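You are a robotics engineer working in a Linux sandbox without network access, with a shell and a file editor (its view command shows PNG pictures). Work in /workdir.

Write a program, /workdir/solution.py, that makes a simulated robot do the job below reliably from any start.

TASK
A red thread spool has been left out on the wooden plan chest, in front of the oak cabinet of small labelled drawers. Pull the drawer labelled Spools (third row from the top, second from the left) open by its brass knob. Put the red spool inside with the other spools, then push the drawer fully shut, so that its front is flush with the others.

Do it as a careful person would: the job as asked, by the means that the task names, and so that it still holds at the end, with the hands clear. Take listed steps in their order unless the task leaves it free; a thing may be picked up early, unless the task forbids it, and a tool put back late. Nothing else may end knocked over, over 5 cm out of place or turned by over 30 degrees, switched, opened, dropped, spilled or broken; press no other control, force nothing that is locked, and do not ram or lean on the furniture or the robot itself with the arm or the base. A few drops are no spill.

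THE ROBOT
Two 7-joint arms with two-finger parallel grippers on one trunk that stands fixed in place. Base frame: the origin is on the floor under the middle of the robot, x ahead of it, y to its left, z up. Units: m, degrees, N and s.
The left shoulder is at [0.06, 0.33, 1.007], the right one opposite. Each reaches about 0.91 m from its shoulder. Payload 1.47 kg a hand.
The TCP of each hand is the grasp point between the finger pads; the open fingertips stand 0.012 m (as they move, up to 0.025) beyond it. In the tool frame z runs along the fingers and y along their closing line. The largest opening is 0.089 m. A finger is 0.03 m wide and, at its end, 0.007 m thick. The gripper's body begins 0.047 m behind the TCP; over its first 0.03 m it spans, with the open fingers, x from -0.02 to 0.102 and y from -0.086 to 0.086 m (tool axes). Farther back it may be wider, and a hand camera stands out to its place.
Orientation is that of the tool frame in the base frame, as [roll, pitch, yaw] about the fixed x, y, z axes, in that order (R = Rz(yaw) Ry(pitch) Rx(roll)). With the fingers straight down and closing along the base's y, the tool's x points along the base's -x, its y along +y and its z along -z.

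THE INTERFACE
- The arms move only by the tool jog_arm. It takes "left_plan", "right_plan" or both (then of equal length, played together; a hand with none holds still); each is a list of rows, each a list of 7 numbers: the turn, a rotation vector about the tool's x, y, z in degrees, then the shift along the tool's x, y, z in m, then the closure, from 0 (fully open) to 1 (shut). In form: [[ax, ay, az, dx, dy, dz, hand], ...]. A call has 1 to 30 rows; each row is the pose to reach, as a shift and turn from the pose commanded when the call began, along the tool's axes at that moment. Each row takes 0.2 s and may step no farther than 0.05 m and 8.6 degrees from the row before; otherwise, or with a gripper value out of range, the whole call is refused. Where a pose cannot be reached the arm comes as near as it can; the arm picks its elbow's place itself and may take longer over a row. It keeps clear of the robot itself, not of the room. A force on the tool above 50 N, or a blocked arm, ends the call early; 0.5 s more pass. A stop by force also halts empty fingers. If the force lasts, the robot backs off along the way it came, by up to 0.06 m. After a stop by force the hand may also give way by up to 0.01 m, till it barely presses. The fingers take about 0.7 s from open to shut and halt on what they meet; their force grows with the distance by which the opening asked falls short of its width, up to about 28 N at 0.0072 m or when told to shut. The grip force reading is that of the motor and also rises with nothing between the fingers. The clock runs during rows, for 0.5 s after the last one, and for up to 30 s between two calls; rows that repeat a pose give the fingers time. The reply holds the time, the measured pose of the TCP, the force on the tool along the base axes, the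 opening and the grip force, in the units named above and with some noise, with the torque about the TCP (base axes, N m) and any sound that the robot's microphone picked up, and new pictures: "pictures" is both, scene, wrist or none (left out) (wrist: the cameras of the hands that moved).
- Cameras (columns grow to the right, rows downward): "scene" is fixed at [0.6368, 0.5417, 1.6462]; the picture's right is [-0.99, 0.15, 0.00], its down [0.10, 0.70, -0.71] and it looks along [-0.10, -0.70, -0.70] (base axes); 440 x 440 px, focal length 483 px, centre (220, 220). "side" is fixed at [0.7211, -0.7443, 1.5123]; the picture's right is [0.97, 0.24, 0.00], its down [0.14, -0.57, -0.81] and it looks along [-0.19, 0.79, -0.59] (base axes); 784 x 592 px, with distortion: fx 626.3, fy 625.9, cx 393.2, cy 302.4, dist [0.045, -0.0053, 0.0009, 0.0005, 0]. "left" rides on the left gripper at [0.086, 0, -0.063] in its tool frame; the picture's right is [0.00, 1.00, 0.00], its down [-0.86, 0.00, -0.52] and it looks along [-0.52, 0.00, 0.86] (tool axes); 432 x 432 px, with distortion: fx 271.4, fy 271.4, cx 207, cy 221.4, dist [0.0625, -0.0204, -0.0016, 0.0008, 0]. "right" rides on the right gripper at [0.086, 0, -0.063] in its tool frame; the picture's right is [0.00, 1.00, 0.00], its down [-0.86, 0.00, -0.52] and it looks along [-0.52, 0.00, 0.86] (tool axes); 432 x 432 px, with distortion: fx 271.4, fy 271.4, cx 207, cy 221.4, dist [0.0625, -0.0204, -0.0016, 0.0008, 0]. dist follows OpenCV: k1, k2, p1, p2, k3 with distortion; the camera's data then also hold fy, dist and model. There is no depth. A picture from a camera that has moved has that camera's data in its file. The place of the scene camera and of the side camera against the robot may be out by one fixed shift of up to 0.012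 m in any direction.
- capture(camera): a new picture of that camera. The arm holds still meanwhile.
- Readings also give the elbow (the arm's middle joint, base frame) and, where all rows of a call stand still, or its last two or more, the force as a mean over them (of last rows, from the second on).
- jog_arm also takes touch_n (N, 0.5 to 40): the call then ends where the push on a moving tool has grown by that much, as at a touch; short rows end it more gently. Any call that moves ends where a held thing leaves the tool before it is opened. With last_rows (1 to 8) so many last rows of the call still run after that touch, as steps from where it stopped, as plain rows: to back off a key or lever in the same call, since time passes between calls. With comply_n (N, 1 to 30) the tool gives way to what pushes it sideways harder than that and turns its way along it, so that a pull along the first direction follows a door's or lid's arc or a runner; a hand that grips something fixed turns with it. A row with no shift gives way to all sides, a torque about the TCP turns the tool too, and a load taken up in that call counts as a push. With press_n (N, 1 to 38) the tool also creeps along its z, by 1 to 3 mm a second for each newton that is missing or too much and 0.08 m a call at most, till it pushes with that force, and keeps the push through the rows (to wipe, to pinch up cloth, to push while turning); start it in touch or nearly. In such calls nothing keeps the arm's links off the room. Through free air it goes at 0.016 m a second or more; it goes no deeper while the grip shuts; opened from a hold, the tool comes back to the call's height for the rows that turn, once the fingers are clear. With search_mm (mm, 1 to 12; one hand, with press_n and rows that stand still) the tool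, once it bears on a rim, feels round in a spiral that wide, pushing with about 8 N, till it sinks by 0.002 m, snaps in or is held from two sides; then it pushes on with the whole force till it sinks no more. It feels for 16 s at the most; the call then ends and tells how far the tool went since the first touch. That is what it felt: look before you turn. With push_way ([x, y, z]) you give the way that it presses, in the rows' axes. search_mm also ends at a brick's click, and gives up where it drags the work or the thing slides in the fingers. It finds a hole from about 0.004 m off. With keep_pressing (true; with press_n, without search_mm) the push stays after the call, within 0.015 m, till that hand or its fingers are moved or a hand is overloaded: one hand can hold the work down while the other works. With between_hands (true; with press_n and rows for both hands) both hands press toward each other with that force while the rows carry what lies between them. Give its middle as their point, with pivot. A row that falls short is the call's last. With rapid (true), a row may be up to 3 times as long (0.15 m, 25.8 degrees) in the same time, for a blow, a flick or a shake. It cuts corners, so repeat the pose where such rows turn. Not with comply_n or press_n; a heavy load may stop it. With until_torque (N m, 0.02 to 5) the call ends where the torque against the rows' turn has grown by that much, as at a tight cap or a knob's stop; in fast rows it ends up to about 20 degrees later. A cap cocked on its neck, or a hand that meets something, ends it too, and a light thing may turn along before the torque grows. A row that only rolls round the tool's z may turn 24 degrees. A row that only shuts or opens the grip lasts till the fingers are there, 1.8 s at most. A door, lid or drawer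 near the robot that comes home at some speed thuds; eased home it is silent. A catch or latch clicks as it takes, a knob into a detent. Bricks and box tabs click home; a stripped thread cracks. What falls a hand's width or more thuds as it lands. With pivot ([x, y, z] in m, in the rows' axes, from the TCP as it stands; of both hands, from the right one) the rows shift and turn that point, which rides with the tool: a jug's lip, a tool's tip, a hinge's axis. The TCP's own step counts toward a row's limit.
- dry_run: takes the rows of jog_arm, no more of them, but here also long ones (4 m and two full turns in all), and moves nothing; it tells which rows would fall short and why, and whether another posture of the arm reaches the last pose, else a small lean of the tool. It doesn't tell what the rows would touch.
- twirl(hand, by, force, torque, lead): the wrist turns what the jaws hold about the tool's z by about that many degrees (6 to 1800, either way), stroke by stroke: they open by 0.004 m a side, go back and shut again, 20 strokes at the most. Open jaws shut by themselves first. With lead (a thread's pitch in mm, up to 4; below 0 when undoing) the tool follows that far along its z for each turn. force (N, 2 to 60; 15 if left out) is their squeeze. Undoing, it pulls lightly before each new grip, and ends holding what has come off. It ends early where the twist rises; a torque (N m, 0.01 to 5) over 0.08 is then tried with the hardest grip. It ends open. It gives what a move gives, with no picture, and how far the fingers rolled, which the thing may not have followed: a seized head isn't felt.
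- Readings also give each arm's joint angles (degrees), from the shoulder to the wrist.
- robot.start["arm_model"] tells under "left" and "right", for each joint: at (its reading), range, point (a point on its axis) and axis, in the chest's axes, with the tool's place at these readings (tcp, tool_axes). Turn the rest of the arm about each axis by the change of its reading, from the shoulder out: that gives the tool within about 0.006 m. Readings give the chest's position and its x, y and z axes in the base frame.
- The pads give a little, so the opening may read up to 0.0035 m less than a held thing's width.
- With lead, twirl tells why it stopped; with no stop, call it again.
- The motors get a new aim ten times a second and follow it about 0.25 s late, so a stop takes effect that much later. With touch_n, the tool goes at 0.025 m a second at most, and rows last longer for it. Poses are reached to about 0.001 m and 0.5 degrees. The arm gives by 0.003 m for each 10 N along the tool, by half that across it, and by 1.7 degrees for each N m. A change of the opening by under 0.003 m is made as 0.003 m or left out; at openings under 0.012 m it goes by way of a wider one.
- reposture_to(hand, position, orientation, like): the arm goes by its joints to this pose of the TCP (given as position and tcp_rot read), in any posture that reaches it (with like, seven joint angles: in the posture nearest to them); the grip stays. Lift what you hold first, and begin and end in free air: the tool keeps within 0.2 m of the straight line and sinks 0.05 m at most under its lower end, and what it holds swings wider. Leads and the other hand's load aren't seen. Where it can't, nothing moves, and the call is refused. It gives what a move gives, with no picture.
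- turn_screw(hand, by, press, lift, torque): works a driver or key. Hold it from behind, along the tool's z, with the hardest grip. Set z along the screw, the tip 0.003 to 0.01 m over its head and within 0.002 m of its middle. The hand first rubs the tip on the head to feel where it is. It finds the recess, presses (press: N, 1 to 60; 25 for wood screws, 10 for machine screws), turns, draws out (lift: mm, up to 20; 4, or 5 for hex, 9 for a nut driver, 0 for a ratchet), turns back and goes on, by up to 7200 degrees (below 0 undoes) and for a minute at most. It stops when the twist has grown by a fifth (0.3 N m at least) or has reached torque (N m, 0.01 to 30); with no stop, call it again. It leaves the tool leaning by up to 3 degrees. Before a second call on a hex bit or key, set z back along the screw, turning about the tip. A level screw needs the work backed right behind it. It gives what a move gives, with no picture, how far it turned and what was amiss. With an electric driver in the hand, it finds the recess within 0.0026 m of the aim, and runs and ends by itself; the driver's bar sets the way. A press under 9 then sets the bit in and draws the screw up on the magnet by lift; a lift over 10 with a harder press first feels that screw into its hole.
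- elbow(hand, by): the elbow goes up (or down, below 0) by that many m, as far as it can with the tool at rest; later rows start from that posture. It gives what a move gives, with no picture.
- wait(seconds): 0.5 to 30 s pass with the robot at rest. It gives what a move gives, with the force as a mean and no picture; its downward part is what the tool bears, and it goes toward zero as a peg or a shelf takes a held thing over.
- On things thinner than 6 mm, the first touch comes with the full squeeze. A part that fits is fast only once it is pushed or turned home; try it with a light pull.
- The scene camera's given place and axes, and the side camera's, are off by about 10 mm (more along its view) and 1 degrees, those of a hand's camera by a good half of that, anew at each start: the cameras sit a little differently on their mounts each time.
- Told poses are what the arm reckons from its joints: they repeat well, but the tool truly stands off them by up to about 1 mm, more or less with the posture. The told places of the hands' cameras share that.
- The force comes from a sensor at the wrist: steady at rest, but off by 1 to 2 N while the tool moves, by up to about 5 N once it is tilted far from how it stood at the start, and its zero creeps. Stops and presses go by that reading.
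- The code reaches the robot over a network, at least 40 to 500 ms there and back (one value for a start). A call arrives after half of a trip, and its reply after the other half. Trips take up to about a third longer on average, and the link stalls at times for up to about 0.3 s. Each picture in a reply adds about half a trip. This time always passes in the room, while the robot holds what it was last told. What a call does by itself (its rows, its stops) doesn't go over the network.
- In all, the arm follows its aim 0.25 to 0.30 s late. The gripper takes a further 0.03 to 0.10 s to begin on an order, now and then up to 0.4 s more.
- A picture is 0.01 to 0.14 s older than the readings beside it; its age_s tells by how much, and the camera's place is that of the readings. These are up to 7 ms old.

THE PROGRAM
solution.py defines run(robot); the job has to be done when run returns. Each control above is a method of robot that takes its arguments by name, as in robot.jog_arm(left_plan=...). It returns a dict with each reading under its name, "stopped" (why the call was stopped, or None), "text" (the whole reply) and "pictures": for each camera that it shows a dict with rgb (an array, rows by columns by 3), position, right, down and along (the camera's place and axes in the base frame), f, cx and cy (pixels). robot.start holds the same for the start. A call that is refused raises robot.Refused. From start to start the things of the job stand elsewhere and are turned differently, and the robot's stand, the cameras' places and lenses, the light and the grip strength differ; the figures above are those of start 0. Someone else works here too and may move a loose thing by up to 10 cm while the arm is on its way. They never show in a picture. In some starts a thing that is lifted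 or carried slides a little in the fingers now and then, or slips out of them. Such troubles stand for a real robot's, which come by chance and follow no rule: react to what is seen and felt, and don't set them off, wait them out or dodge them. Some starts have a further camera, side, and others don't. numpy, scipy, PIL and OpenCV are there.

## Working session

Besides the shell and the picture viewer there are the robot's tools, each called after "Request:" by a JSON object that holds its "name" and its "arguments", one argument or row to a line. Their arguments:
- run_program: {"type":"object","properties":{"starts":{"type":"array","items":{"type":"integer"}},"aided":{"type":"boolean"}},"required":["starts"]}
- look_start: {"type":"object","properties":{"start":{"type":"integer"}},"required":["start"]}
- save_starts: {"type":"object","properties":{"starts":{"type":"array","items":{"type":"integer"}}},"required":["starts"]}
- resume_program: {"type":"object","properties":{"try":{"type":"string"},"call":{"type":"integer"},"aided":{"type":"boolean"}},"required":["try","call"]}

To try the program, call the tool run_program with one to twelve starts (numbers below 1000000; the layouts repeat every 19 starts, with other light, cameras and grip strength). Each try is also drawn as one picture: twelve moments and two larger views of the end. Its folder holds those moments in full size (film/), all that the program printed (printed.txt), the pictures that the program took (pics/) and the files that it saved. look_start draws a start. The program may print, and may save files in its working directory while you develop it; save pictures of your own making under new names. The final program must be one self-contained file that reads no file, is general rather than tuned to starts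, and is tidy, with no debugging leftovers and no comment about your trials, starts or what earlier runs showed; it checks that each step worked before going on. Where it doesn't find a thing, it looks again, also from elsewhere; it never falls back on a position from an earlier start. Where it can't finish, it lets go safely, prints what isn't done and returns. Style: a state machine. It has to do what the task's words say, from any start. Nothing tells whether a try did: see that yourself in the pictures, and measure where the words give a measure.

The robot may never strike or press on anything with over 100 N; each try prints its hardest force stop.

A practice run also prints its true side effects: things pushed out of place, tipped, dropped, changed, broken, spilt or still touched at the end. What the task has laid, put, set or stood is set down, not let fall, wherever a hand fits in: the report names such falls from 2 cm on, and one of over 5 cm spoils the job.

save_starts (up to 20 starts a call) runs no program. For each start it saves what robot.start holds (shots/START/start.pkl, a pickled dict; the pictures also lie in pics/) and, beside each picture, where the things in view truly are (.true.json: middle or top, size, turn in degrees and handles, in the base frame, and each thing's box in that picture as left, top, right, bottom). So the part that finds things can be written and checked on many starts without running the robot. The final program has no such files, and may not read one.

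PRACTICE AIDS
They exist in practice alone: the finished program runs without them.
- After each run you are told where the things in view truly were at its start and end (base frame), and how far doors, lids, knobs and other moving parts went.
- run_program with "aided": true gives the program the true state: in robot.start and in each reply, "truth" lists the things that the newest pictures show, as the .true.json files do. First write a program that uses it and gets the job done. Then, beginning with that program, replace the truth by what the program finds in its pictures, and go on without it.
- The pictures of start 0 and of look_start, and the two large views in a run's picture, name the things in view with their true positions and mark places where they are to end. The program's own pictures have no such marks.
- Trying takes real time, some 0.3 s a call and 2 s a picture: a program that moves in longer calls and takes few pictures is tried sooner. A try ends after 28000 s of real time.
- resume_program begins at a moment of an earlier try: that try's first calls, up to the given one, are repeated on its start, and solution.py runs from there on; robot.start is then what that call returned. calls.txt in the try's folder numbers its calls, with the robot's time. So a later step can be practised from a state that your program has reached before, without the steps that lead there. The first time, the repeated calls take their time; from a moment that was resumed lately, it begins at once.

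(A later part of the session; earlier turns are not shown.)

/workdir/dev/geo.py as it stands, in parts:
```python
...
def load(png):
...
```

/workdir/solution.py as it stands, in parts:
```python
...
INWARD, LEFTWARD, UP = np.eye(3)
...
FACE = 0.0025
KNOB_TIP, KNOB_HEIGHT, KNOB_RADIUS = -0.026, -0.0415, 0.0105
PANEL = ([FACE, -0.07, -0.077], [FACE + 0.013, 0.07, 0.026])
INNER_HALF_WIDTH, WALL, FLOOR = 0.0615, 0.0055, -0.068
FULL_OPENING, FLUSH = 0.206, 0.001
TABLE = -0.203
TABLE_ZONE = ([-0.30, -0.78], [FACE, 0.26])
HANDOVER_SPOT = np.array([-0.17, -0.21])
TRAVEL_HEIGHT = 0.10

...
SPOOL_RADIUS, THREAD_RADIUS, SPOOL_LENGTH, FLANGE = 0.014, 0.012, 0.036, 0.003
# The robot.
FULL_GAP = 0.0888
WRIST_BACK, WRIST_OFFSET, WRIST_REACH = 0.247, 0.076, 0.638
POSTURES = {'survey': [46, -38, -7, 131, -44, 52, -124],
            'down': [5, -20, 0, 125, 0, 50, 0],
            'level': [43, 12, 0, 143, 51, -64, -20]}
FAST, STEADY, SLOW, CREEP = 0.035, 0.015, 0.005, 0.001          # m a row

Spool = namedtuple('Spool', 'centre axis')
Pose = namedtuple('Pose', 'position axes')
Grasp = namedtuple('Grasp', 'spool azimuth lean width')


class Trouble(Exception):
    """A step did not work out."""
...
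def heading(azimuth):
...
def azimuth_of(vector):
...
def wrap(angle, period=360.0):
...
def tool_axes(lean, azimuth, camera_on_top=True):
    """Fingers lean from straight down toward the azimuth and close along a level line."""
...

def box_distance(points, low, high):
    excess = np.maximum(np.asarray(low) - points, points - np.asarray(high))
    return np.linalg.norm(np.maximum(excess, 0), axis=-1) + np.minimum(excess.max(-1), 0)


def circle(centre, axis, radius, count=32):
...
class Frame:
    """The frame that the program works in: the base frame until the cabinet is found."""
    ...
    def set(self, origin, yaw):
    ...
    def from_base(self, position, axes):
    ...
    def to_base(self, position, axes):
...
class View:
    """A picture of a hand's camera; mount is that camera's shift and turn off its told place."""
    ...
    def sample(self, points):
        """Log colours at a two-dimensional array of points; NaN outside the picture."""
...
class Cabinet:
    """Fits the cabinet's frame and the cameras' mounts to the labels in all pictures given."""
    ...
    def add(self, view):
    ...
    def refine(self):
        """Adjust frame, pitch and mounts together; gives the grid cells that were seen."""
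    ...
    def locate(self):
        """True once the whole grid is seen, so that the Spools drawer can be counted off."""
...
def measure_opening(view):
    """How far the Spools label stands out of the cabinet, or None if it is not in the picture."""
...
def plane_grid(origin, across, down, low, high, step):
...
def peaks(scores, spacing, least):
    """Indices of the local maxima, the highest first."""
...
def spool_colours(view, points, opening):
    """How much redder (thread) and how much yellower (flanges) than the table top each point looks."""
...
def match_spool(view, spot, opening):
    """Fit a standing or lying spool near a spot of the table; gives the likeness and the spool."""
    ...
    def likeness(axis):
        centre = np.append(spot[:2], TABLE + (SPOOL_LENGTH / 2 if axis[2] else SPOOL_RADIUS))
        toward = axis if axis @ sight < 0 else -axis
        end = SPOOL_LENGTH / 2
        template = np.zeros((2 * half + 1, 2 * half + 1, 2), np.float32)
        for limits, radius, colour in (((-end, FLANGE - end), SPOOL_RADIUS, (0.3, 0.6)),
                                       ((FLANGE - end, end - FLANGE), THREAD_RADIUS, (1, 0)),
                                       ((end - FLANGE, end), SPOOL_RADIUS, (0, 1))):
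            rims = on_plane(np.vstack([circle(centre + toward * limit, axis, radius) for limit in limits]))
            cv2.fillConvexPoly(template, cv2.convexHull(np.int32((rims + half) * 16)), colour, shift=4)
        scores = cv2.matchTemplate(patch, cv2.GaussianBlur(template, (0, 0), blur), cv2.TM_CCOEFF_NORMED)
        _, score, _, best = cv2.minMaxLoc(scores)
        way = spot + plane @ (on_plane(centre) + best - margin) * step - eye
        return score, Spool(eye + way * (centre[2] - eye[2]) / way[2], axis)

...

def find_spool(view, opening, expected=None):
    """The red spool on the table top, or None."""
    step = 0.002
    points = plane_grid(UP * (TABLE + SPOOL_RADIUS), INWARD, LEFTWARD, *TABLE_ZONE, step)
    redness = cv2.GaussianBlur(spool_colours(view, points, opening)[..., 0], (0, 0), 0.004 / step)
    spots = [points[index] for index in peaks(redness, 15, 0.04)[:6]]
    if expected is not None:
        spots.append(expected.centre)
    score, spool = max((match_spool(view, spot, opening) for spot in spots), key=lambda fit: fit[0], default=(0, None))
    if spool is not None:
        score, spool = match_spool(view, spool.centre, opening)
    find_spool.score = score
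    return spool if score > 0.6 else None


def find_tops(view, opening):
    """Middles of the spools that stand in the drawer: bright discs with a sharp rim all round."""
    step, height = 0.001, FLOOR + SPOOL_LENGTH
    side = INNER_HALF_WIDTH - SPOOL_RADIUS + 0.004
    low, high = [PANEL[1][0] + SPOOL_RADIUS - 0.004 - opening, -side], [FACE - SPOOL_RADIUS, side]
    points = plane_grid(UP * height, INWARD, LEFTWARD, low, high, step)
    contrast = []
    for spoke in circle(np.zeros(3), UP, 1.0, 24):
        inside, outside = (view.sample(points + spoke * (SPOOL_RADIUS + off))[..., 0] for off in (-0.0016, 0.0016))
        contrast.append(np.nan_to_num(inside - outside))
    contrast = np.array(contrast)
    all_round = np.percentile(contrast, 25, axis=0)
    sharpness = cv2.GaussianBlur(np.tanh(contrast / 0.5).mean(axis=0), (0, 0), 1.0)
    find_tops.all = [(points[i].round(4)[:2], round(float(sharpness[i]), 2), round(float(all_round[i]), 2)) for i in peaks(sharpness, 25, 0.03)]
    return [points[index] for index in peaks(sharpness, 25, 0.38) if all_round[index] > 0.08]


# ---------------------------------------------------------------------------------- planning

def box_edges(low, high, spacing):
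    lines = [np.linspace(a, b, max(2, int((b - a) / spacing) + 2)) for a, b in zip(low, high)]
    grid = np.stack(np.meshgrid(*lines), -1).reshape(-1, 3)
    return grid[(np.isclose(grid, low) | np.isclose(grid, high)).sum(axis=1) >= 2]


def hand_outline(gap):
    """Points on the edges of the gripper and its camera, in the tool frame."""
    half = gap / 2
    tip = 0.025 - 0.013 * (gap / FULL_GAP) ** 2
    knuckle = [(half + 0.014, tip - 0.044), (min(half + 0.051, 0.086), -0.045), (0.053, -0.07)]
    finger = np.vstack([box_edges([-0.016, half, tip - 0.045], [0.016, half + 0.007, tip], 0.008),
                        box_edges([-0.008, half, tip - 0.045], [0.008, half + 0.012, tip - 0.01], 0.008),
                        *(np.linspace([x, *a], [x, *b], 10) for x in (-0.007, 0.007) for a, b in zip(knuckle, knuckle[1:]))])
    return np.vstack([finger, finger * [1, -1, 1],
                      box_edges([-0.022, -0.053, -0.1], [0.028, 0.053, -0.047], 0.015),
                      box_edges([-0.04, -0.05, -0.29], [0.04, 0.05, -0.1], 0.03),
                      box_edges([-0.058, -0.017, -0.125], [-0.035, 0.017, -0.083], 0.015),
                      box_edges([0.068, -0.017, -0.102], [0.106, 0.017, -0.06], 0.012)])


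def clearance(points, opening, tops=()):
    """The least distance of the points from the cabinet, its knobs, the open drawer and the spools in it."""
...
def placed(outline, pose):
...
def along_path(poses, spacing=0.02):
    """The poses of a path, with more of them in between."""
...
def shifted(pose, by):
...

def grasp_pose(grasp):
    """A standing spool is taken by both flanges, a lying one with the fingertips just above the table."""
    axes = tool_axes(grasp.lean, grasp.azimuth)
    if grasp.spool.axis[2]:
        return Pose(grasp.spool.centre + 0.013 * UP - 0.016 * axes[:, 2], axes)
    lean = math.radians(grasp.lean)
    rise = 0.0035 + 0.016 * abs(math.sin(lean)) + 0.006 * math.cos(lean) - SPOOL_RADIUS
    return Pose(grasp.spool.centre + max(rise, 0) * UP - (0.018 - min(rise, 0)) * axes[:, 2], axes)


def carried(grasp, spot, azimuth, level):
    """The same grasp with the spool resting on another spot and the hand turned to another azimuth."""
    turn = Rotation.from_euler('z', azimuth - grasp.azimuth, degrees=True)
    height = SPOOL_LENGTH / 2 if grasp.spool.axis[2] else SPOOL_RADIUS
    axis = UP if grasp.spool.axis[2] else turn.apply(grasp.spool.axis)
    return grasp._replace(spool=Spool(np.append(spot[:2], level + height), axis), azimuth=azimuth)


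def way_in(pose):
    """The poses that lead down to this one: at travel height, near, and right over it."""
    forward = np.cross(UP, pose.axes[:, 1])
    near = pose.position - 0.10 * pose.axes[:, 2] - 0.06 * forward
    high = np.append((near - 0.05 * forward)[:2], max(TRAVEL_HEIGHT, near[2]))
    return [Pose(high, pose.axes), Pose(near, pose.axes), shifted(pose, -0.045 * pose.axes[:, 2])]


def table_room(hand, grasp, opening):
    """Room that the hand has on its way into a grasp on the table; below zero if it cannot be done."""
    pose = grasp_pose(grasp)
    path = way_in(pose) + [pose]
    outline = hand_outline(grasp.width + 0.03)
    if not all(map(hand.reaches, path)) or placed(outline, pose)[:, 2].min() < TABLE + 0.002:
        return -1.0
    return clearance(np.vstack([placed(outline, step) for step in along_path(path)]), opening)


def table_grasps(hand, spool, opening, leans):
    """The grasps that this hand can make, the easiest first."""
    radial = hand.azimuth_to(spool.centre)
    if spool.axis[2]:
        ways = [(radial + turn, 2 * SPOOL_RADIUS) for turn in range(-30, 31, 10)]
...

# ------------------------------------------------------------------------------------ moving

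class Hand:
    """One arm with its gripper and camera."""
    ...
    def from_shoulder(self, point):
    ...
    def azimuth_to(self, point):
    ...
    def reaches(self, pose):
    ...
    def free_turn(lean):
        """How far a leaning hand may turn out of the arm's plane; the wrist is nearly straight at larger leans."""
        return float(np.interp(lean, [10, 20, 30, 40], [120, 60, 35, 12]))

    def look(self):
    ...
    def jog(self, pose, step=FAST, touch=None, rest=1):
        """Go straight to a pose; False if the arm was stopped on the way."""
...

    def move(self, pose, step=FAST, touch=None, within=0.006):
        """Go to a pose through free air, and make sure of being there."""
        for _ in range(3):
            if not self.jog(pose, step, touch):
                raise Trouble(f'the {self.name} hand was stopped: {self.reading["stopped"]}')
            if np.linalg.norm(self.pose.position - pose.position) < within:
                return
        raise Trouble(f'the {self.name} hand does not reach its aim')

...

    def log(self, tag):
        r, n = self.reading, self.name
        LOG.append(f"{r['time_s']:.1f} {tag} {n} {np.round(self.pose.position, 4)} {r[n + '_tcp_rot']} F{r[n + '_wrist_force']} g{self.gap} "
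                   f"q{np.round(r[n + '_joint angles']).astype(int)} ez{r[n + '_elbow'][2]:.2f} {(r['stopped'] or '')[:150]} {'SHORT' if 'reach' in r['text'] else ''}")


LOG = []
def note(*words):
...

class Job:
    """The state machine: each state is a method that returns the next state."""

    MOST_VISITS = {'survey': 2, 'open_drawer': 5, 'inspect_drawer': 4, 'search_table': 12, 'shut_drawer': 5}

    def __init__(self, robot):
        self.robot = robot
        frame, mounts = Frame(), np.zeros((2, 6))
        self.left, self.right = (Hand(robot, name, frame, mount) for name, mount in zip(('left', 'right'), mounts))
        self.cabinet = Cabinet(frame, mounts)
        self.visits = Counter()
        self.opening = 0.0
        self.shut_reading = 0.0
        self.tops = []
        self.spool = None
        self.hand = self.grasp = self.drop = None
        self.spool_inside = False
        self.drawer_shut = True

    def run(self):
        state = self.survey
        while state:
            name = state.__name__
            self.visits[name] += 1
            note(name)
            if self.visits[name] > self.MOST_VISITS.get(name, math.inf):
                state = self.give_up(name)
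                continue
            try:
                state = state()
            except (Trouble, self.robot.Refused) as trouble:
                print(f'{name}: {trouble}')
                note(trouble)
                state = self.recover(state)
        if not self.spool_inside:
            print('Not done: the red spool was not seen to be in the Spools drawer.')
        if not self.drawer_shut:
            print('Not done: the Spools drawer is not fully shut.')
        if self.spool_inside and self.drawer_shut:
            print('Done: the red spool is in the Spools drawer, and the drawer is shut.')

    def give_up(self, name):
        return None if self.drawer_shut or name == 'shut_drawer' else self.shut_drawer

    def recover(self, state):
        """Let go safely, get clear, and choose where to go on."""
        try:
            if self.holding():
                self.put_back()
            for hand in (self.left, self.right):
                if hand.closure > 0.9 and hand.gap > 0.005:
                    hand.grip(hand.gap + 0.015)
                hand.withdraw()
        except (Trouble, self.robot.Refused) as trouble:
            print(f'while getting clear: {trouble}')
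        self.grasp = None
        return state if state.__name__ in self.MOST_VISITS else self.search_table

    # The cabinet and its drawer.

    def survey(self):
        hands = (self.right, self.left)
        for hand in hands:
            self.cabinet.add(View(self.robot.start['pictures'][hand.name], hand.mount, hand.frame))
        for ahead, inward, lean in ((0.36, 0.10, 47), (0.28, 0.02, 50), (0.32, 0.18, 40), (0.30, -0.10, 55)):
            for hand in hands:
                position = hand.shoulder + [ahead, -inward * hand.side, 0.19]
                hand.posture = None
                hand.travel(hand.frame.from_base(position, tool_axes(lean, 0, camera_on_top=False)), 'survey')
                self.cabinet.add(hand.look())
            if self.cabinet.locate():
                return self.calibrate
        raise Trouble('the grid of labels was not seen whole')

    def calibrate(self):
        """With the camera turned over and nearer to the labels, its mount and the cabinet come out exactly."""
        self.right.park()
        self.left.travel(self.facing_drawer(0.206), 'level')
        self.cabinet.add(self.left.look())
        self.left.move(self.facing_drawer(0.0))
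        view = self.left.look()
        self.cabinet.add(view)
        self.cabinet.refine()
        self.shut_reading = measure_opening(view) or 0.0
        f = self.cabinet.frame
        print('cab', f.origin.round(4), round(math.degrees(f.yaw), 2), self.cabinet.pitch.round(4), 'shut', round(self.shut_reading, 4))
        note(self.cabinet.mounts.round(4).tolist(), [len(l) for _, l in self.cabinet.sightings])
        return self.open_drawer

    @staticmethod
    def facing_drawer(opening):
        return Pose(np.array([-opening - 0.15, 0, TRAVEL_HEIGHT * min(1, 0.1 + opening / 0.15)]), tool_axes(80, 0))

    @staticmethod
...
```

```bash
cd /workdir; python3 - <<'E'
s=open('solution.py').read()
def rep(a,b,n=1):
    global s
    assert s.count(a)>=1,a
    s=s.replace(a,b)
rep("""HANDOVER_SPOT = np.array([-0.17, -0.21])
""","""HANDOVER_SPOT = np.array([-0.15, -0.21])
LIFT_SPOTS = [np.array(spot) for spot in itertools.product((-0.11, -0.13, -0.15, -0.18), (-0.17, -0.19, -0.21, -0.24))]
CARRY_HEIGHT = 0.015
""")
rep("""            'level': [43, 12, 0, 143, 51, -64, -20]}""","""            'forward': [10, -5, 0, 140, 0, -25, 0],
            'level': [43, 12, 0, 143, 51, -64, -20]}
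FORWARD_LEAN = 45                               # beyond this lean the wrist bends the other way""")
rep("""FAST, STEADY, SLOW, CREEP = 0.035, 0.015, 0.005, 0.001 ""","""FAST, STEADY, SLOW, CREEP = 0.035, 0.012, 0.005, 0.001 """)
rep("""Grasp = namedtuple('Grasp', 'spool azimuth lean width')
""","""Grasp = namedtuple('Grasp', 'spool azimuth lean width')
Plan = namedtuple('Plan', 'hand grasp route drop')
""")
a=s.index("def find_spool("); b=s.index("# ---------------------------------------------------------------------------------- planning")
s=s[:a]+'''def find_spool(view, opening, expected=None):
    """The red spool on the table top, or None."""
    step = 0.002
    points = plane_grid(UP * (TABLE + SPOOL_RADIUS), INWARD, LEFTWARD, *TABLE_ZONE, step)
    colours = spool_colours(view, points, opening)
    redness = cv2.GaussianBlur(colours[..., 0], (0, 0), 0.004 / step)
    not_wood = cv2.GaussianBlur(np.float32(colours.sum(axis=2) < -0.18), (0, 0), 0.012 / step)
    spots = [points[index] for index in peaks(redness, 15, 0.04) if not_wood[index] < 0.35][:6]
    if expected is not None:
        spots.append(expected.centre)
    score, spool = max((match_spool(view, spot, opening) for spot in spots), key=lambda fit: fit[0], default=(0, None))
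    if spool is not None:
        score, spool = match_spool(view, spool.centre, opening)
    find_spool.score = score
    return spool if score > 0.68 else None


def drawer_grid(opening, height, margin, step):
    """Points of a level plane in the open part of the drawer, a margin off its walls."""
    side = INNER_HALF_WIDTH - margin
    return plane_grid(UP * height, INWARD, LEFTWARD, [PANEL[1][0] + margin - opening, -side], [FACE - margin, side], step)


def find_tops(view, opening):
    """Middles of the spools that stand in the drawer: bright discs with a sharp rim all round."""
    points = drawer_grid(opening, FLOOR + SPOOL_LENGTH, SPOOL_RADIUS - 0.004, 0.001)
    contrast = []
    for spoke in circle(np.zeros(3), UP, 1.0, 24):
        inside, outside = (view.sample(points + spoke * (SPOOL_RADIUS + off))[..., 0] for off in (-0.0016, 0.0016))
        contrast.append(np.nan_to_num(inside - outside))
    contrast = np.array(contrast)
    all_round = np.percentile(contrast, 25, axis=0)
    sharpness = cv2.GaussianBlur(np.tanh(contrast / 0.5).mean(axis=0), (0, 0), 1.0)
    find_tops.all = [(round(float(sharpness[i]), 2), round(float(all_round[i]), 2)) for i in peaks(sharpness, 25, 0.03)][6:11]
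    return [points[index] for index in peaks(sharpness, 25, 0.38) if all_round[index] > 0.08]


def red_gain(before, after, opening):
    """How much redder the inside of the drawer has become, at the most, between two pictures from one place."""
    points = drawer_grid(opening, FLOOR + SPOOL_LENGTH, 0.004, 0.001)
    change = np.nan_to_num((after.sample(points) - before.sample(points)) @ np.float32([0.7, -1, 0.3]))
    return cv2.GaussianBlur(change - np.median(change), (0, 0), 4).max()


'''+s[b:]
a=s.index("def grasp_pose("); b=s.index("# ------------------------------------------------------------------------------------ moving")
s=s[:a]+'''def grasp_pose(grasp):
    """The fingertips go past the spool's middle, as far as their lower corner stays above the ground."""
    axes = tool_axes(grasp.lean, grasp.azimuth)
    corner = PAD_HALF_WIDTH * math.sin(math.radians(grasp.lean))
    height = max(0.016, corner + 0.005) if grasp.spool.axis[2] else corner + 0.0035
    tips = grasp.spool.centre + (height - resting_height(grasp.spool.axis)) * UP + 0.004 * heading(grasp.azimuth)
    return Pose(tips - tip_length(grasp.width) * axes[:, 2], axes)


def carried(grasp, spot, azimuth, level):
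    """The same grasp with the spool resting on another spot and the hand turned to another azimuth."""
    turn = Rotation.from_euler('z', azimuth - grasp.azimuth, degrees=True)
    axis = UP if grasp.spool.axis[2] else turn.apply(grasp.spool.axis)
    return grasp._replace(spool=Spool(np.append(spot[:2], level + resting_height(axis)), axis), azimuth=azimuth)


def loaded_outline(grasp, play):
    """The hand's outline with the fingers this much wider than the spool, and the spool in them."""
    position, axes = grasp_pose(grasp)
    centre, axis = grasp.spool
    rims = np.vstack([circle(centre + end * axis * SPOOL_LENGTH / 2, axis, SPOOL_RADIUS) for end in (-1, 0, 1)])
    rims = rims[rims[:, 2] > rims[:, 2].min() + 0.004] if play else rims
    return np.vstack([hand_outline(grasp.width + play), (rims - position) @ axes])


def way_in(pose):
    """The poses that lead down to this one: at travel height, near, and right over it."""
    forward = np.cross(UP, pose.axes[:, 1])
    near = pose.position - 0.10 * pose.axes[:, 2] - 0.06 * forward
    high = np.append((near - 0.05 * forward)[:2], max(TRAVEL_HEIGHT, near[2]))
    steep = lean_of(pose) < FORWARD_LEAN
    return [Pose(high, pose.axes if steep else tool_axes(80, azimuth_of(forward))),
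            Pose(near, pose.axes), shifted(pose, -0.045 * pose.axes[:, 2])]


def path_room(hand, path, outline, opening):
    """The least room that the hand has along a path; below zero if it does not reach."""
    steps = list(along_path(path))
    if not all(map(hand.reaches, steps)):
        return -1.0
    return clearance(np.vstack([placed(outline, step) for step in steps]), opening)


def table_room(hand, grasp, opening):
    pose = grasp_pose(grasp)
    outline = hand_outline(grasp.width + APPROACH_PLAY)
    if placed(outline, pose)[:, 2].min() < TABLE + 0.002:
        return -1.0
    return path_room(hand, way_in(pose) + [pose], outline, opening)


def table_grasps(hand, spool, opening, leans):
    """The grasps that this hand can make, the easiest first."""
    radial = hand.azimuth_to(spool.centre)
    if spool.axis[2]:
        ways = [(radial + turn, 2 * SPOOL_RADIUS) for turn in range(-40, 41, 10)]
    else:
        ways = [(radial + wrap(azimuth_of(spool.axis) + 90 * quarter - radial),
                 SPOOL_LENGTH if quarter % 2 else 2 * SPOOL_RADIUS) for quarter in range(4)]
    rated = []
    for (azimuth, width), (rank, lean) in itertools.product(ways, enumerate(leans)):
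        turn = abs(azimuth - radial)
        if turn <= hand.free_turn(lean):
            grasp = Grasp(spool, azimuth, lean, width)
            room = table_room(hand, grasp, opening)
            if room > 0.004:
                rated.append((turn / 20 + rank / 2 + max(0, 0.015 - room) / 0.002, grasp))
    return [grasp for _, grasp in sorted(rated, key=lambda entry: entry[0])]


def low_route(hand, grasp, goal, opening):
    """Poses that carry the spool just above the table from one grasp to another, or None."""
    first, last = (shifted(grasp_pose(end), CARRY_HEIGHT * UP) for end in (grasp, goal))
    backed = shifted(first, min(0, last.position[0] - first.position[0]) * INWARD)
    for route in ([first, last], [first, backed, last]):
        room = path_room(hand, route, loaded_outline(grasp, 0), opening)
        if room > min(0.012, path_room(hand, [first, first], loaded_outline(grasp, 0), opening) - 0.001) and room > 0.003:
            return route
    return None


def plan_handover(hand, taker, grasp, opening):
    """Set the spool down where, and turned as, the hand that reaches into the drawer can take it; or None."""
    radial = hand.azimuth_to(HANDOVER_SPOT)
    turns = sorted(range(-120, 121, 5), key=abs)
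    for azimuth in (radial + turn for turn in turns if abs(turn) <= hand.free_turn(grasp.lean)):
        drop = carried(grasp, HANDOVER_SPOT, azimuth, TABLE)
        askew = wrap(azimuth_of(drop.spool.axis) - taker.azimuth_to(HANDOVER_SPOT), 180)
        if ((drop.spool.axis[2] or abs(askew) < 20) and abs(azimuth - grasp.azimuth) < 170
                and table_room(hand, drop, opening) > 0.008):
            route = low_route(hand, grasp, drop, opening)
            if route:
                return Plan(hand, grasp, route, drop)
    return None


def find_gap(hand, grasp, opening, tops):
    """The same grasp at the roomiest free spot among the other spools, or None."""
    others = np.array(tops)[:, :2]
    spots = plane_grid(np.zeros(3), INWARD, LEFTWARD, others.min(axis=0) - 0.004, others.max(axis=0) + 0.004, 0.002)
    spots = spots.reshape(-1, 3)
    spots = spots[np.linalg.norm(spots[:, None, :2] - others, axis=2).min(axis=1) > 2 * SPOOL_RADIUS + 0.005]
    outline = loaded_outline(grasp, RELEASE_PLAY)
    best, most = None, 0.001
    for azimuth, spot in itertools.product(range(-90, -49, 5), spots):
        drop = carried(grasp, spot, azimuth, FLOOR)
        pose = grasp_pose(drop)
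        if hand.reaches(shifted(pose, DROP_HEIGHT * UP)):
            points = placed(outline, pose)
            room = clearance(points[points[:, 2] < 0.1], opening, tops)
            if room > most:
                best, most = drop, room
    note('gap', best, most)
    return best


def plan_put_in(hand, grasp, drop, opening):
    """Low to beside the drawer, straight up, over its wall and into the gap; or None."""
    here, gap = grasp.spool.centre[:2], drop.spool.centre[:2]
    level = 0.018

    def effort(spot):
        return np.linalg.norm(spot - gap) + 0.1 * np.linalg.norm(spot - here) + 0.5 * max(0, gap[0] - spot[0])

    for spot in sorted(LIFT_SPOTS + [here], key=effort):
        azimuth = hand.azimuth_to(spot)
        for turn in (0, 15, grasp.azimuth - azimuth):
            beside = carried(grasp, spot, azimuth + turn, TABLE)
            high = [shifted(grasp_pose(beside), CARRY_HEIGHT * UP),
                    grasp_pose(carried(grasp, spot, beside.azimuth, level)),
                    grasp_pose(carried(grasp, gap, drop.azimuth + 20, level))]
            if path_room(hand, high, loaded_outline(grasp, 0), opening) > 0.012:
                route = low_route(hand, grasp, beside, opening)
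                if route:
                    return Plan(hand, grasp, route + high[1:] + [shifted(grasp_pose(drop), DROP_HEIGHT * UP)], drop)
    return None


'''+s[b:]
rep("""def hand_outline(gap):
    \"\"\"Points on the edges of the gripper and its camera, in the tool frame.\"\"\"
    half = gap / 2
    tip = 0.025 - 0.013 * (gap / FULL_GAP) ** 2
""","""def tip_length(gap):
    return 0.025 - 0.013 * (gap / FULL_GAP) ** 2


def hand_outline(gap):
    \"\"\"Points on the edges of the gripper and its camera, in the tool frame.\"\"\"
    half, tip = gap / 2, tip_length(gap)
""")
rep("box_edges([-0.016, half, tip - 0.045], [0.016, half + 0.007, tip], 0.008)","box_edges([-PAD_HALF_WIDTH, half, tip - 0.045], [PAD_HALF_WIDTH, half + 0.007, tip], 0.008)")
rep("FULL_GAP = 0.0888\n","FULL_GAP, PAD_HALF_WIDTH = 0.0888, 0.016\nAPPROACH_PLAY, RELEASE_PLAY = 0.03, 0.006\n")
rep("CARRY_HEIGHT = 0.015\n","CARRY_HEIGHT, DROP_HEIGHT = 0.015, 0.05\n")
rep("def box_distance(","""def lean_of(pose):
    return math.degrees(math.acos(np.clip(-pose.axes[2, 2], -1, 1)))


def resting_height(axis):
    \"\"\"Height of the middle of a spool with this axis over what it stands or lies on.\"\"\"
    return SPOOL_LENGTH / 2 if axis[2] else SPOOL_RADIUS


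def box_distance(""")
rep("TABLE + (SPOOL_LENGTH / 2 if axis[2] else SPOOL_RADIUS))","TABLE + resting_height(axis))")
rep("return float(np.interp(lean, [10, 20, 30, 40], [120, 60, 35, 12]))","return float(np.interp(lean, [10, 20, 30, 35, 45, 55], [120, 60, 40, 30, 0, 30]))")
rep("""        \"\"\"How far a leaning hand may turn out of the arm's plane; the wrist is nearly straight at larger leans.\"\"\"""","""        \"\"\"How far the hand may turn out of the arm's plane: least at the lean where the wrist is straight.\"\"\"""")
a=s.index("    def move(self, pose"); b=s.index("    def log(self")
s=s[:a]+'''    def move(self, pose, step=FAST, touch=None, settle=0.004):
        """Go to a pose through free air, once more if it is missed by more than settle, and make sure of being there."""
        for _ in range(2):
            if not self.jog(pose, step, touch):
                raise Trouble(f'the {self.name} hand was stopped: {self.reading["stopped"]}')
            miss = np.linalg.norm(self.pose.position - pose.position)
            if miss < settle:
                return
        if miss > 0.006:
            raise Trouble(f'the {self.name} hand does not reach its aim')

    def grip(self, gap):
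        closure = float(np.clip(1 - gap / FULL_GAP, 0, 1))
        if closure != self.closure:
            self.reading = self.robot.jog_arm(**{self.name + '_plan': [[0.0] * 6 + [closure]] * 3})
            self.closure = closure
            self.log('grip')

    def travel(self, pose, posture):
        """Go to a pose high above the table; by the joints if the arm has to change its posture or has wound itself up."""
        joints = self.reading[self.name + '_joint angles']
        if posture != self.posture or max(abs(joints[2]), abs(joints[4])) > 80:
            position, axes = self.frame.to_base(*pose)
            self.reading = self.robot.reposture_to(
                hand=self.name, position=position.tolist(), like=POSTURES[posture],
                orientation=Rotation.from_matrix(axes).as_euler('xyz', degrees=True).tolist())
            self.log('rep')
            if self.reading['stopped']:
                raise Trouble(f'the {self.name} arm was stopped: {self.reading["stopped"]}')
            self.posture = posture
        self.move(pose)

    def withdraw(self):
        """Back along the fingers and up to travel height."""
        if self.posture not in (None, 'survey') and self.pose.position[2] < TRAVEL_HEIGHT - 0.02:
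            high, near, over = way_in(self.pose)
            self.jog(over, STEADY)
            self.jog(near)
            self.move(high)

    def park(self):
        rest = self.frame.from_base(self.shoulder + [0.34, 0.05 * self.side, 0.11], tool_axes(25, 0))
        if np.linalg.norm(self.pose.position - rest.position) > 0.02:
            self.withdraw()
            self.travel(rest, 'down')

'''+s[b:]
a=s.index("class Job:")
s=s[:a]+'''class Job:
    """The state machine: each state is a method that returns the next state."""

    MOST_VISITS = {'survey': 2, 'calibrate': 2, 'open_drawer': 10, 'inspect_drawer': 5, 'search_table': 30,
                   'choose_grasp': 40, 'check_drawer': 20, 'shut_drawer': 12}

    def __init__(self, robot):
        self.robot = robot
        frame, mounts = Frame(), np.zeros((2, 6))
        self.left, self.right = (Hand(robot, name, frame, mount) for name, mount in zip(('left', 'right'), mounts))
        self.cabinet = Cabinet(frame, mounts)
        self.visits = Counter()
        self.opening = 0.0
        self.shut_reading = 0.0
        self.drawer_views, self.tops = [], []
        self.spool, self.hand = None, self.right
        self.plan, self.trail = None, []
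        self.vain_searches = 0
        self.spool_inside = self.making_room = False

    def run(self):
        state = self.survey
        while state:
            name = state.__name__
            self.visits[name] += 1
            note(name)
            if self.visits[name] > self.MOST_VISITS.get(name, math.inf):
                state = self.give_up(state)
                continue
            try:
                state = state()
            except (Trouble, self.robot.Refused) as trouble:
                print(f'{name}: {trouble}'[:130])
                note(trouble)
                state = self.recover(state)
        if not self.spool_inside:
            print('Not done: the red spool was not seen to be in the Spools drawer.')
        if self.opening >= FLUSH:
            print('Not done: the Spools drawer is not fully shut.')
        if self.spool_inside and self.opening < FLUSH:
            print('Done: the red spool is in the Spools drawer, and the drawer is shut.')

    def give_up(self, state):
        """Leave the drawer shut, if that can be done."""
        self.making_room = False
        return self.shut_drawer if self.opening >= FLUSH and state != self.shut_drawer else None

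    def recover(self, state):
        """Let go safely, get clear, and choose where to go on."""
        try:
            if self.holding():
                self.put_back()
            for hand in (self.left, self.right):
                if hand.closure == 1 and hand.gap > 0.005:
                    hand.grip(hand.gap + RELEASE_PLAY)
                hand.withdraw()
        except (Trouble, self.robot.Refused) as trouble:
            print(f'while getting clear: {trouble}')
        if state == self.carry:
            self.spool = Spool(self.hand.pose.position, UP)
        was_high = any(pose.position[2] > FLOOR for pose in self.trail)
        self.plan, self.trail = None, []
        if state in (self.choose_grasp, self.pick_up, self.carry):
            return self.check_drawer if was_high else self.search_table
        return state

    # The cabinet and its drawer.

    def survey(self):
        hands = (self.right, self.left)
        for hand in hands:
            self.cabinet.add(View(self.robot.start['pictures'][hand.name], hand.mount, hand.frame))
        for ahead, inward, lean in ((0.36, 0.10, 47), (0.28, 0.02, 50), (0.32, 0.18, 40), (0.30, -0.10, 55)):
            for hand in hands:
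                position = hand.shoulder + [ahead, -inward * hand.side, 0.19]
                hand.posture = None
                hand.travel(hand.frame.from_base(position, tool_axes(lean, 0, camera_on_top=False)), 'survey')
                self.cabinet.add(hand.look())
            if self.cabinet.locate():
                return self.calibrate
        raise Trouble('the grid of labels was not seen whole')

    def calibrate(self):
        """With the camera turned over and nearer to the labels, its mount and the cabinet come out exactly."""
        self.right.park()
        self.left.travel(self.facing_drawer(FULL_OPENING), 'level')
        self.cabinet.add(self.left.look())
        self.left.move(self.facing_drawer(0.0))
        view = self.left.look()
        self.cabinet.add(view)
        self.cabinet.refine()
        self.shut_reading = measure_opening(view) or 0.0
        f = self.cabinet.frame
        note('cab', f.origin.round(4), round(math.degrees(f.yaw), 2), self.cabinet.pitch.round(4), 'shut', round(self.shut_reading, 4))
        note(self.cabinet.mounts.round(4).tolist(), [len(l) for _, l in self.cabinet.sightings])
        return self.open_drawer

    @staticmethod
    def facing_drawer(opening):
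        return Pose(np.array([-opening - 0.15, 0, TRAVEL_HEIGHT * min(1, 0.1 + opening / 0.15)]), tool_axes(80, 0))

    @staticmethod
    def at_knob(opening, short_by):
        return Pose(np.array([KNOB_TIP - opening - short_by, 0, KNOB_HEIGHT + 0.003]), tool_axes(80, 0))

    def face_drawer(self):
        """Bring the left hand in front of the drawer and measure how far that is open."""
        hand = self.left
        self.right.park()
        if hand.posture != 'level':
            hand.withdraw()
            hand.travel(Pose(np.array([-0.32, 0, 0.15]), tool_axes(30, -15)), 'down')
            hand.travel(self.facing_drawer(FULL_OPENING), 'level')
        hand.grip(FULL_GAP)
        for stand_off in (0.0, 0.03, 0.07):
            hand.move(shifted(self.facing_drawer(self.opening), stand_off * (0.5 * UP - INWARD)))
            seen = measure_opening(hand.look())
            if seen is not None:
                self.opening = seen - self.shut_reading
                note('opening', self.opening)
                return
        raise Trouble('the Spools label is not to be seen')

    def open_drawer(self):
        hand = self.left
        self.face_drawer()
        if self.opening > FULL_OPENING - 0.004:
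            return self.inspect_drawer
        hand.grip(0.045)
        hand.move(self.at_knob(self.opening, 0.045), settle=0.0015)
        hand.move(self.at_knob(self.opening, 0.005), SLOW, touch=8)
        hand.grip(0.0)
        if abs(hand.gap - 2 * KNOB_RADIUS) > 0.004:
            raise Trouble('the fingers missed the knob')
        start = hand.pose
        hand.jog(self.at_knob(FULL_OPENING, 0.005), SLOW, touch=40)
        self.opening += start.position[0] - hand.pose.position[0]
        hand.grip(0.045)
        hand.move(self.at_knob(self.opening, 0.06), STEADY)
        return self.open_drawer

    def look_into_drawer(self):
        """Yields pictures of the open drawer from one place after another."""
        hand = self.left
        self.use(hand)
        if hand.posture != 'down':
            hand.travel(Pose(np.array([-0.30, 0, 0.155]), tool_axes(30, -20)), 'down')
        hand.grip(FULL_GAP)
        for x, y, azimuth in ((-0.17, 0.0, -20), (-0.16, -0.03, -25), (-0.14, 0.01, -45)):
            hand.move(Pose(np.array([x, y, TRAVEL_HEIGHT - 0.015]), tool_axes(35, azimuth)))
            yield hand.look()

    def inspect_drawer(self):
        """Note where the other spools stand; two pictures have to agree on how many there are."""
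        self.drawer_views, counts = [], []
        for view in self.look_into_drawer():
            self.tops = find_tops(view, self.opening)
            note('tops', len(self.tops), find_tops.all)
            self.drawer_views.append(view)
            if self.tops and len(self.tops) in counts:
                return self.search_table
            counts.append(len(self.tops))
        raise Trouble('the spools in the drawer were not made out')

    def check_drawer(self):
        """The red spool is inside if there is one more top, or new red where it lies on its side."""
        for before, view in zip(self.drawer_views, self.look_into_drawer()):
            note('tops', len(find_tops(view, self.opening)), find_tops.all, 'red', red_gain(before, view, self.opening))
            if len(find_tops(view, self.opening)) > len(self.tops) or red_gain(before, view, self.opening) > 0.15:
                self.spool_inside = True
                return self.shut_drawer
        return self.search_table

    def shut_drawer(self):
        hand = self.left
        self.face_drawer()
        if self.opening < FLUSH:
            hand.move(self.facing_drawer(0.1))
            return self.search_table if self.making_room else None
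        hand.grip(0.0)
        hand.move(self.at_knob(self.opening, 0.05), settle=0.002)
        push = 14 if self.opening > 0.012 else 30
        if self.opening > 0.012:
            hand.jog(self.at_knob(0.010, tip_length(0)), SLOW, touch=40)
        hand.jog(self.at_knob(-0.015, tip_length(0)), CREEP, touch=push)
        self.opening = max(FLUSH, KNOB_TIP - tip_length(0) - hand.pose.position[0])
        hand.move(self.at_knob(self.opening, 0.07), STEADY)
        return self.shut_drawer

    # The spool.

    def use(self, hand):
        """Get the other hand out of the way, and this one up to travel height."""
        (self.right if hand is self.left else self.left).park()
        hand.withdraw()
        self.hand = hand

    def search_table(self):
        spots = [(self.right, np.array([-0.13, y])) for y in (-0.3, -0.15, -0.55)]
        spots += [(self.left, np.array([-0.15, y])) for y in (-0.2, 0.12)]
        if self.spool is not None:
            spots.insert(0, (self.hand, self.spool.centre[:2]))
        for hand, spot in spots:
            self.use(hand)
            hand.grip(FULL_GAP)
            azimuth = hand.azimuth_to(spot)
            back = min(0.23, np.linalg.norm(hand.from_shoulder(np.append(spot, 0))[:2]) - 0.4)
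            hand.travel(Pose(np.append(spot, TRAVEL_HEIGHT) - back * heading(azimuth), tool_axes(37, azimuth)), 'down')
            self.spool = find_spool(hand.look(), self.opening)
            note('seen', self.spool, find_spool.score)
            if self.spool is not None:
                self.vain_searches = 0
                return self.choose_grasp
        print('The red spool is not to be seen on the table.')
        self.vain_searches += 1
        if self.vain_searches >= 2:
            return self.give_up(self.search_table)
        return self.check_drawer if self.opening >= FLUSH else self.search_table

    def plans(self):
        """Only the left hand reaches into the drawer; a spool that it cannot take well is first moved over to it."""
        if not self.making_room:
            drops = {}
            for grasp in table_grasps(self.left, self.spool, self.opening, (30, 25)):
                kind = (grasp.lean, grasp.width)
                if kind not in drops:
                    drops[kind] = find_gap(self.left, grasp, self.opening, self.tops)
                if drops[kind] is not None:
                    yield plan_put_in(self.left, grasp, drops[kind], self.opening)
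        for hand in (self.right, self.left):
            for grasp in table_grasps(hand, self.spool, self.opening, (25, 30, 20, 35, 10, 0, 55, 62)):
                yield plan_handover(hand, self.left, grasp, self.opening)

    def choose_grasp(self):
        self.plan = next(filter(None, self.plans()), None)
        if self.plan is not None:
            self.use(self.plan.hand)
            return self.pick_up
        print('No hand can take the spool where it is.')
        if self.making_room:
            return self.give_up(self.choose_grasp)
        self.making_room = True
        return self.shut_drawer

    def pick_up(self):
        """Look at the spool twice more on the way down, since it may have been moved."""
        hand, grasp = self.hand, self.plan.grasp
        note(grasp, table_room(hand, grasp, self.opening))
        hand.travel(way_in(grasp_pose(grasp))[0], 'down' if grasp.lean < FORWARD_LEAN else 'forward')
        hand.grip(grasp.width + APPROACH_PLAY)
        planned = grasp.spool
        for stage in (1, 2):
            hand.move(way_in(grasp_pose(grasp))[stage], settle=0.003)
            seen = find_spool(hand.look(), self.opening, grasp.spool)
            note('seen', seen, find_spool.score)
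            if seen is None:
                return self.search_table
            self.spool = seen
            if np.linalg.norm(seen.centre - planned.centre) > 0.005 or abs(seen.axis @ planned.axis) < 0.97:
                return self.choose_grasp
            grasp = grasp._replace(spool=planned._replace(centre=seen.centre))
        self.trail = [grasp_pose(grasp)]
        hand.move(self.trail[0], SLOW, touch=5, settle=0.0015)
        hand.grip(0.0)
        if not self.holding():
            raise Trouble('the fingers did not get the spool')
        print(hand.name[0], 'took', self.cabinet.frame.to_base(self.spool.centre, UP)[0][:2].round(3), 'up' if seen.axis[2] else 'LYING', 'az', round(grasp.azimuth), 'lean', grasp.lean)
        return self.carry

    def holding(self):
        return self.plan is not None and self.hand.closure == 1 and -0.006 < self.hand.gap - self.plan.grasp.width < 0.004

    def check_hold(self):
        if not self.holding():
            raise Trouble('the spool has slipped out of the fingers')

    def carry(self):
        hand, _, route, drop = self.plan
        for pose in route:
            if np.linalg.norm(pose.position - hand.pose.position) > 0.003 or pose is route[-1]:
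                self.trail.append(pose)
                hand.move(pose, STEADY, settle=0.0012 if pose is route[-1] else 0.004)
                self.check_hold()
                hand.look()
        rest = grasp_pose(drop)
        above = self.lower(rest)
        note('above', above)
        self.check_hold()
        if above > 0.017:
            raise Trouble('something is in the way under the spool')
        hand.grip(drop.width + RELEASE_PLAY)
        if drop.spool.centre[2] > FLOOR:
            hand.move(route[-1], SLOW, touch=6)
            hand.move(route[-2], STEADY)
            hand.move(shifted(route[-2], 0.04 * UP - 0.04 * INWARD))
            self.plan, self.trail = None, []
            return self.check_drawer
        hand.grip(drop.width + APPROACH_PLAY)
        self.plan, self.trail, self.spool = None, [], drop.spool
        self.use(self.left)
        if self.making_room:
            self.making_room = False
            return self.open_drawer
        return self.search_table

    def lower(self, rest):
        """Go down until the spool bears on something; gives how far above the resting pose that is."""
        hand = self.hand
        if hand.pose.position[2] > rest.position[2] + 0.02:
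            hand.jog(shifted(rest, 0.015 * UP), 3 * CREEP, touch=3.5)
        for touch in (2.5, 3.5, 4.5):
            before = hand.pose.position[2]
            hand.jog(shifted(rest, -0.005 * UP), CREEP, touch=touch)
            above = hand.pose.position[2] - rest.position[2]
            if above < 0.002 or before - hand.pose.position[2] < 0.002 or not self.holding():
                break
        return above

    def put_back(self):
        """Take the spool back the way it came, as far as the table, and set it down there."""
        hand, table_pose = self.hand, self.trail[0]
        for pose in reversed(self.trail[1:-1]):
            hand.jog(pose, STEADY)
            if pose.position[2] < FLOOR:
                break
        position, axes = hand.pose
        self.lower(Pose(np.append(position[:2], table_pose.position[2]), axes))
        hand.grip(self.plan.grasp.width + RELEASE_PLAY)


def run(robot):
    np.set_printoptions(precision=4, suppress=True, linewidth=200, legacy='1.25')
    try:
        Job(robot).run()
    finally:
        open('log.txt', 'w').write('\\n'.join(LOG))
'''
open('solution.py','w').write(s)
E
cat > dev/off3.py <<'E'
import sys, time, glob, pickle, json; sys.path.insert(0,'/workdir')
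import solution as so
from solution import *
np.set_printoptions(precision=3, suppress=True, linewidth=200, legacy='1.25')
class R: start=pickle.load(open('shots/0/start.pkl','rb'))
tops=[np.array([x,y,-0.032]) for x,y in [(-0.1535,0.0415),(-0.1095,0.0435),(-0.1565,-0.0415),(-0.1565,0.0005),(-0.0645,0.0405),(-0.1115,0.0005),(-0.0655,-0.0005),(-0.0630,-0.0435)]]
cache={}; fg=so.find_gap
def cached(h,g,o,t):
    k=(tuple(h.frame.origin),g.lean,g.width,bool(g.spool.axis[2]))
    if k not in cache: cache[k]=fg(h,g,o,t); print('   gap',k[1:],LOG[-1][-70:])
    return cache[k]
so.find_gap=cached
def job(K):
    j=Job(R); j.cabinet.frame.set([K[0]+0.021,K[1],0.943],0); j.tops=tops; j.opening=0.2055; return j
def desc(p):
    if p is None: return 'NONE'
    return f"{p.hand.name[0]}{'IN' if p.drop.spool.centre[2]>FLOOR else 'ho'} l{p.grasp.lean} t{p.grasp.azimuth-p.hand.azimuth_to(p.grasp.spool.centre):.0f} w{p.grasp.width*1000:.0f}"+(f" via{p.route[-3].position[:2]}" if p.drop.spool.centre[2]>FLOOR else '')
if __name__=='__main__':
  for K in [(0.854,0.123),(0.804,0.073),(0.804,0.173)]:
    j=job(K); print(K)
    for xy in [(-0.15,-0.21),(-0.085,-0.323),(-0.166,-0.323),(-0.04,-0.31),(-0.04,-0.40),(-0.03,-0.24),(-0.26,-0.35),(-0.12,-0.12),(-0.12,0.14)]:
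        t=time.time(); j.spool=Spool(np.array([*xy,TABLE+0.018]),UP); print('  ',xy,desc(next(filter(None,j.plans()),None)),round(time.time()-t,1))
E
python3 dev/off3.py
```

```text
(0.854, 0.123)
   gap (30, 0.028, True) 0., 0., 1.])), azimuth=-80, lean=30, width=0.028) 0.003454278793392494
   (-0.15, -0.21) lIN l30 t10 w28 via[-0.118 -0.168] 1.0
   (-0.085, -0.323) rho l35 t0 w28 0.6
   (-0.166, -0.323) rho l25 t0 w28 0.6
   (-0.04, -0.31) NONE 5.0
   (-0.04, -0.4) rho l55 t0 w28 0.5
   (-0.03, -0.24) rho l55 t-10 w28 0.3
   (-0.26, -0.35) lIN l30 t0 w28 via[-0.118 -0.168] 0.2
   (-0.12, -0.12) rho l35 t10 w28 0.5
   (-0.12, 0.14) lIN l30 t-20 w28 via[-0.127  0.143] 0.2
(0.804, 0.073)
   gap (30, 0.028, True) 0., 0., 1.])), azimuth=-85, lean=30, width=0.028) 0.003545811353684052
   (-0.15, -0.21) lIN l30 t10 w28 via[-0.117 -0.168] 1.1
   (-0.085, -0.323) rho l35 t0 w28 0.5
   (-0.166, -0.323) rho l25 t0 w28 0.4
   (-0.04, -0.31) NONE 4.3
   (-0.04, -0.4) rho l55 t0 w28 0.4
   (-0.03, -0.24) rho l55 t0 w28 0.4
   (-0.26, -0.35) lIN l30 t0 w28 via[-0.117 -0.168] 0.1
   (-0.12, -0.12) rho l35 t10 w28 0.6
   (-0.12, 0.14) lIN l30 t-20 w28 via[-0.128  0.141] 0.2
(0.804, 0.173)
   gap (30, 0.028, True) 0., 0., 1.])), azimuth=-85, lean=30, width=0.028) 0.003545811353684052
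   (-0.15, -0.21) lIN l30 t10 w28 via[-0.118 -0.168] 1.0
   (-0.085, -0.323) lIN l30 t0 w28 via[-0.118 -0.168] 0.1
   (-0.166, -0.323) lIN l30 t0 w28 via[-0.118 -0.168] 0.1
   (-0.04, -0.31) NONE 7.3
   (-0.04, -0.4) rho l55 t0 w28 0.5
   (-0.03, -0.24) rho l55 t-10 w28 0.5
   (-0.26, -0.35) lIN l30 t0 w28 via[-0.118 -0.168] 0.2
   (-0.12, -0.12) rho l35 t0 w28 0.6
   (-0.12, 0.14) lIN l30 t-20 w28 via[-0.127  0.143] 0.2
```

```bash
cd /workdir; python3 - <<'E'
s=open('solution.py').read()
a=s.index("def low_route("); b=s.index("def plan_handover(")
s=s[:a]+'''def low_route(hand, grasp, goal, opening):
    """Poses that carry the spool just above the table from one grasp to another, or None."""
    start, last = grasp_pose(grasp), shifted(grasp_pose(goal), CARRY_HEIGHT * UP)
    outline = loaded_outline(grasp, 0)
    lead = []
    if grasp.spool.centre[0] > KNOB_TIP - 2 * SPOOL_RADIUS:      # draw it out from under the knobs first
        start = shifted(start, -0.04 * heading(grasp.azimuth))
        lead = [shifted(start, 0.003 * UP)]
    first = shifted(start, CARRY_HEIGHT * UP)
    backed = shifted(first, min(0, last.position[0] - first.position[0]) * INWARD)
    needed = np.clip(clearance(placed(outline, first), opening) - 0.001, 0.003, 0.012)
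    for route in ([first, last], [first, backed, last]):
        if path_room(hand, route, outline, opening) > needed:
            return lead + route
    return None


'''+s[b:]
open('solution.py','w').write(s)
E
cat > dev/off4.py <<'E'
from off3 import *
j=job((0.854,0.123))
for xy in [(-0.04,-0.31),(-0.02,-0.31),(-0.015,-0.39),(-0.05,-0.33)]:
    j.spool=Spool(np.array([*xy,TABLE+0.018]),UP); print('  ',xy,desc(next(filter(None,j.plans()),None)))
for xy in [(-0.11,-0.17),(-0.2,-0.3),(-0.05,-0.25),(-0.015,-0.2)]:
    out=[]
    for a in range(0,180,30):
        j.spool=Spool(np.array([*xy,TABLE+0.014]),heading(a)); out.append(f"{a}:"+desc(next(filter(None,j.plans()),None)).split(' via')[0])
    print(xy,out)
E
cd dev; time PYTHONPATH=. python3 -c "
import os; os.chdir('/workdir'); exec(open('dev/off4.py').read())" 2>&1 | tail -20
```

```text
Traceback (most recent call last):
  File "<string>", line 2, in <module>
    import os; os.chdir('/workdir'); exec(open('dev/off4.py').read())
                                     ~~~~^^^^^^^^^^^^^^^^^^^^^^^^^^^^
  File "<string>", line 1, in <module>
  File "/workdir/dev/off3.py", line 2, in <module>
    import solution as so
  File "/workdir/solution.py", line 11, in <module>
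    import cv2
ModuleNotFoundError: No module named 'cv2'
real	0m0.177s
user	0m0.082s
sys	0m0.020s
```

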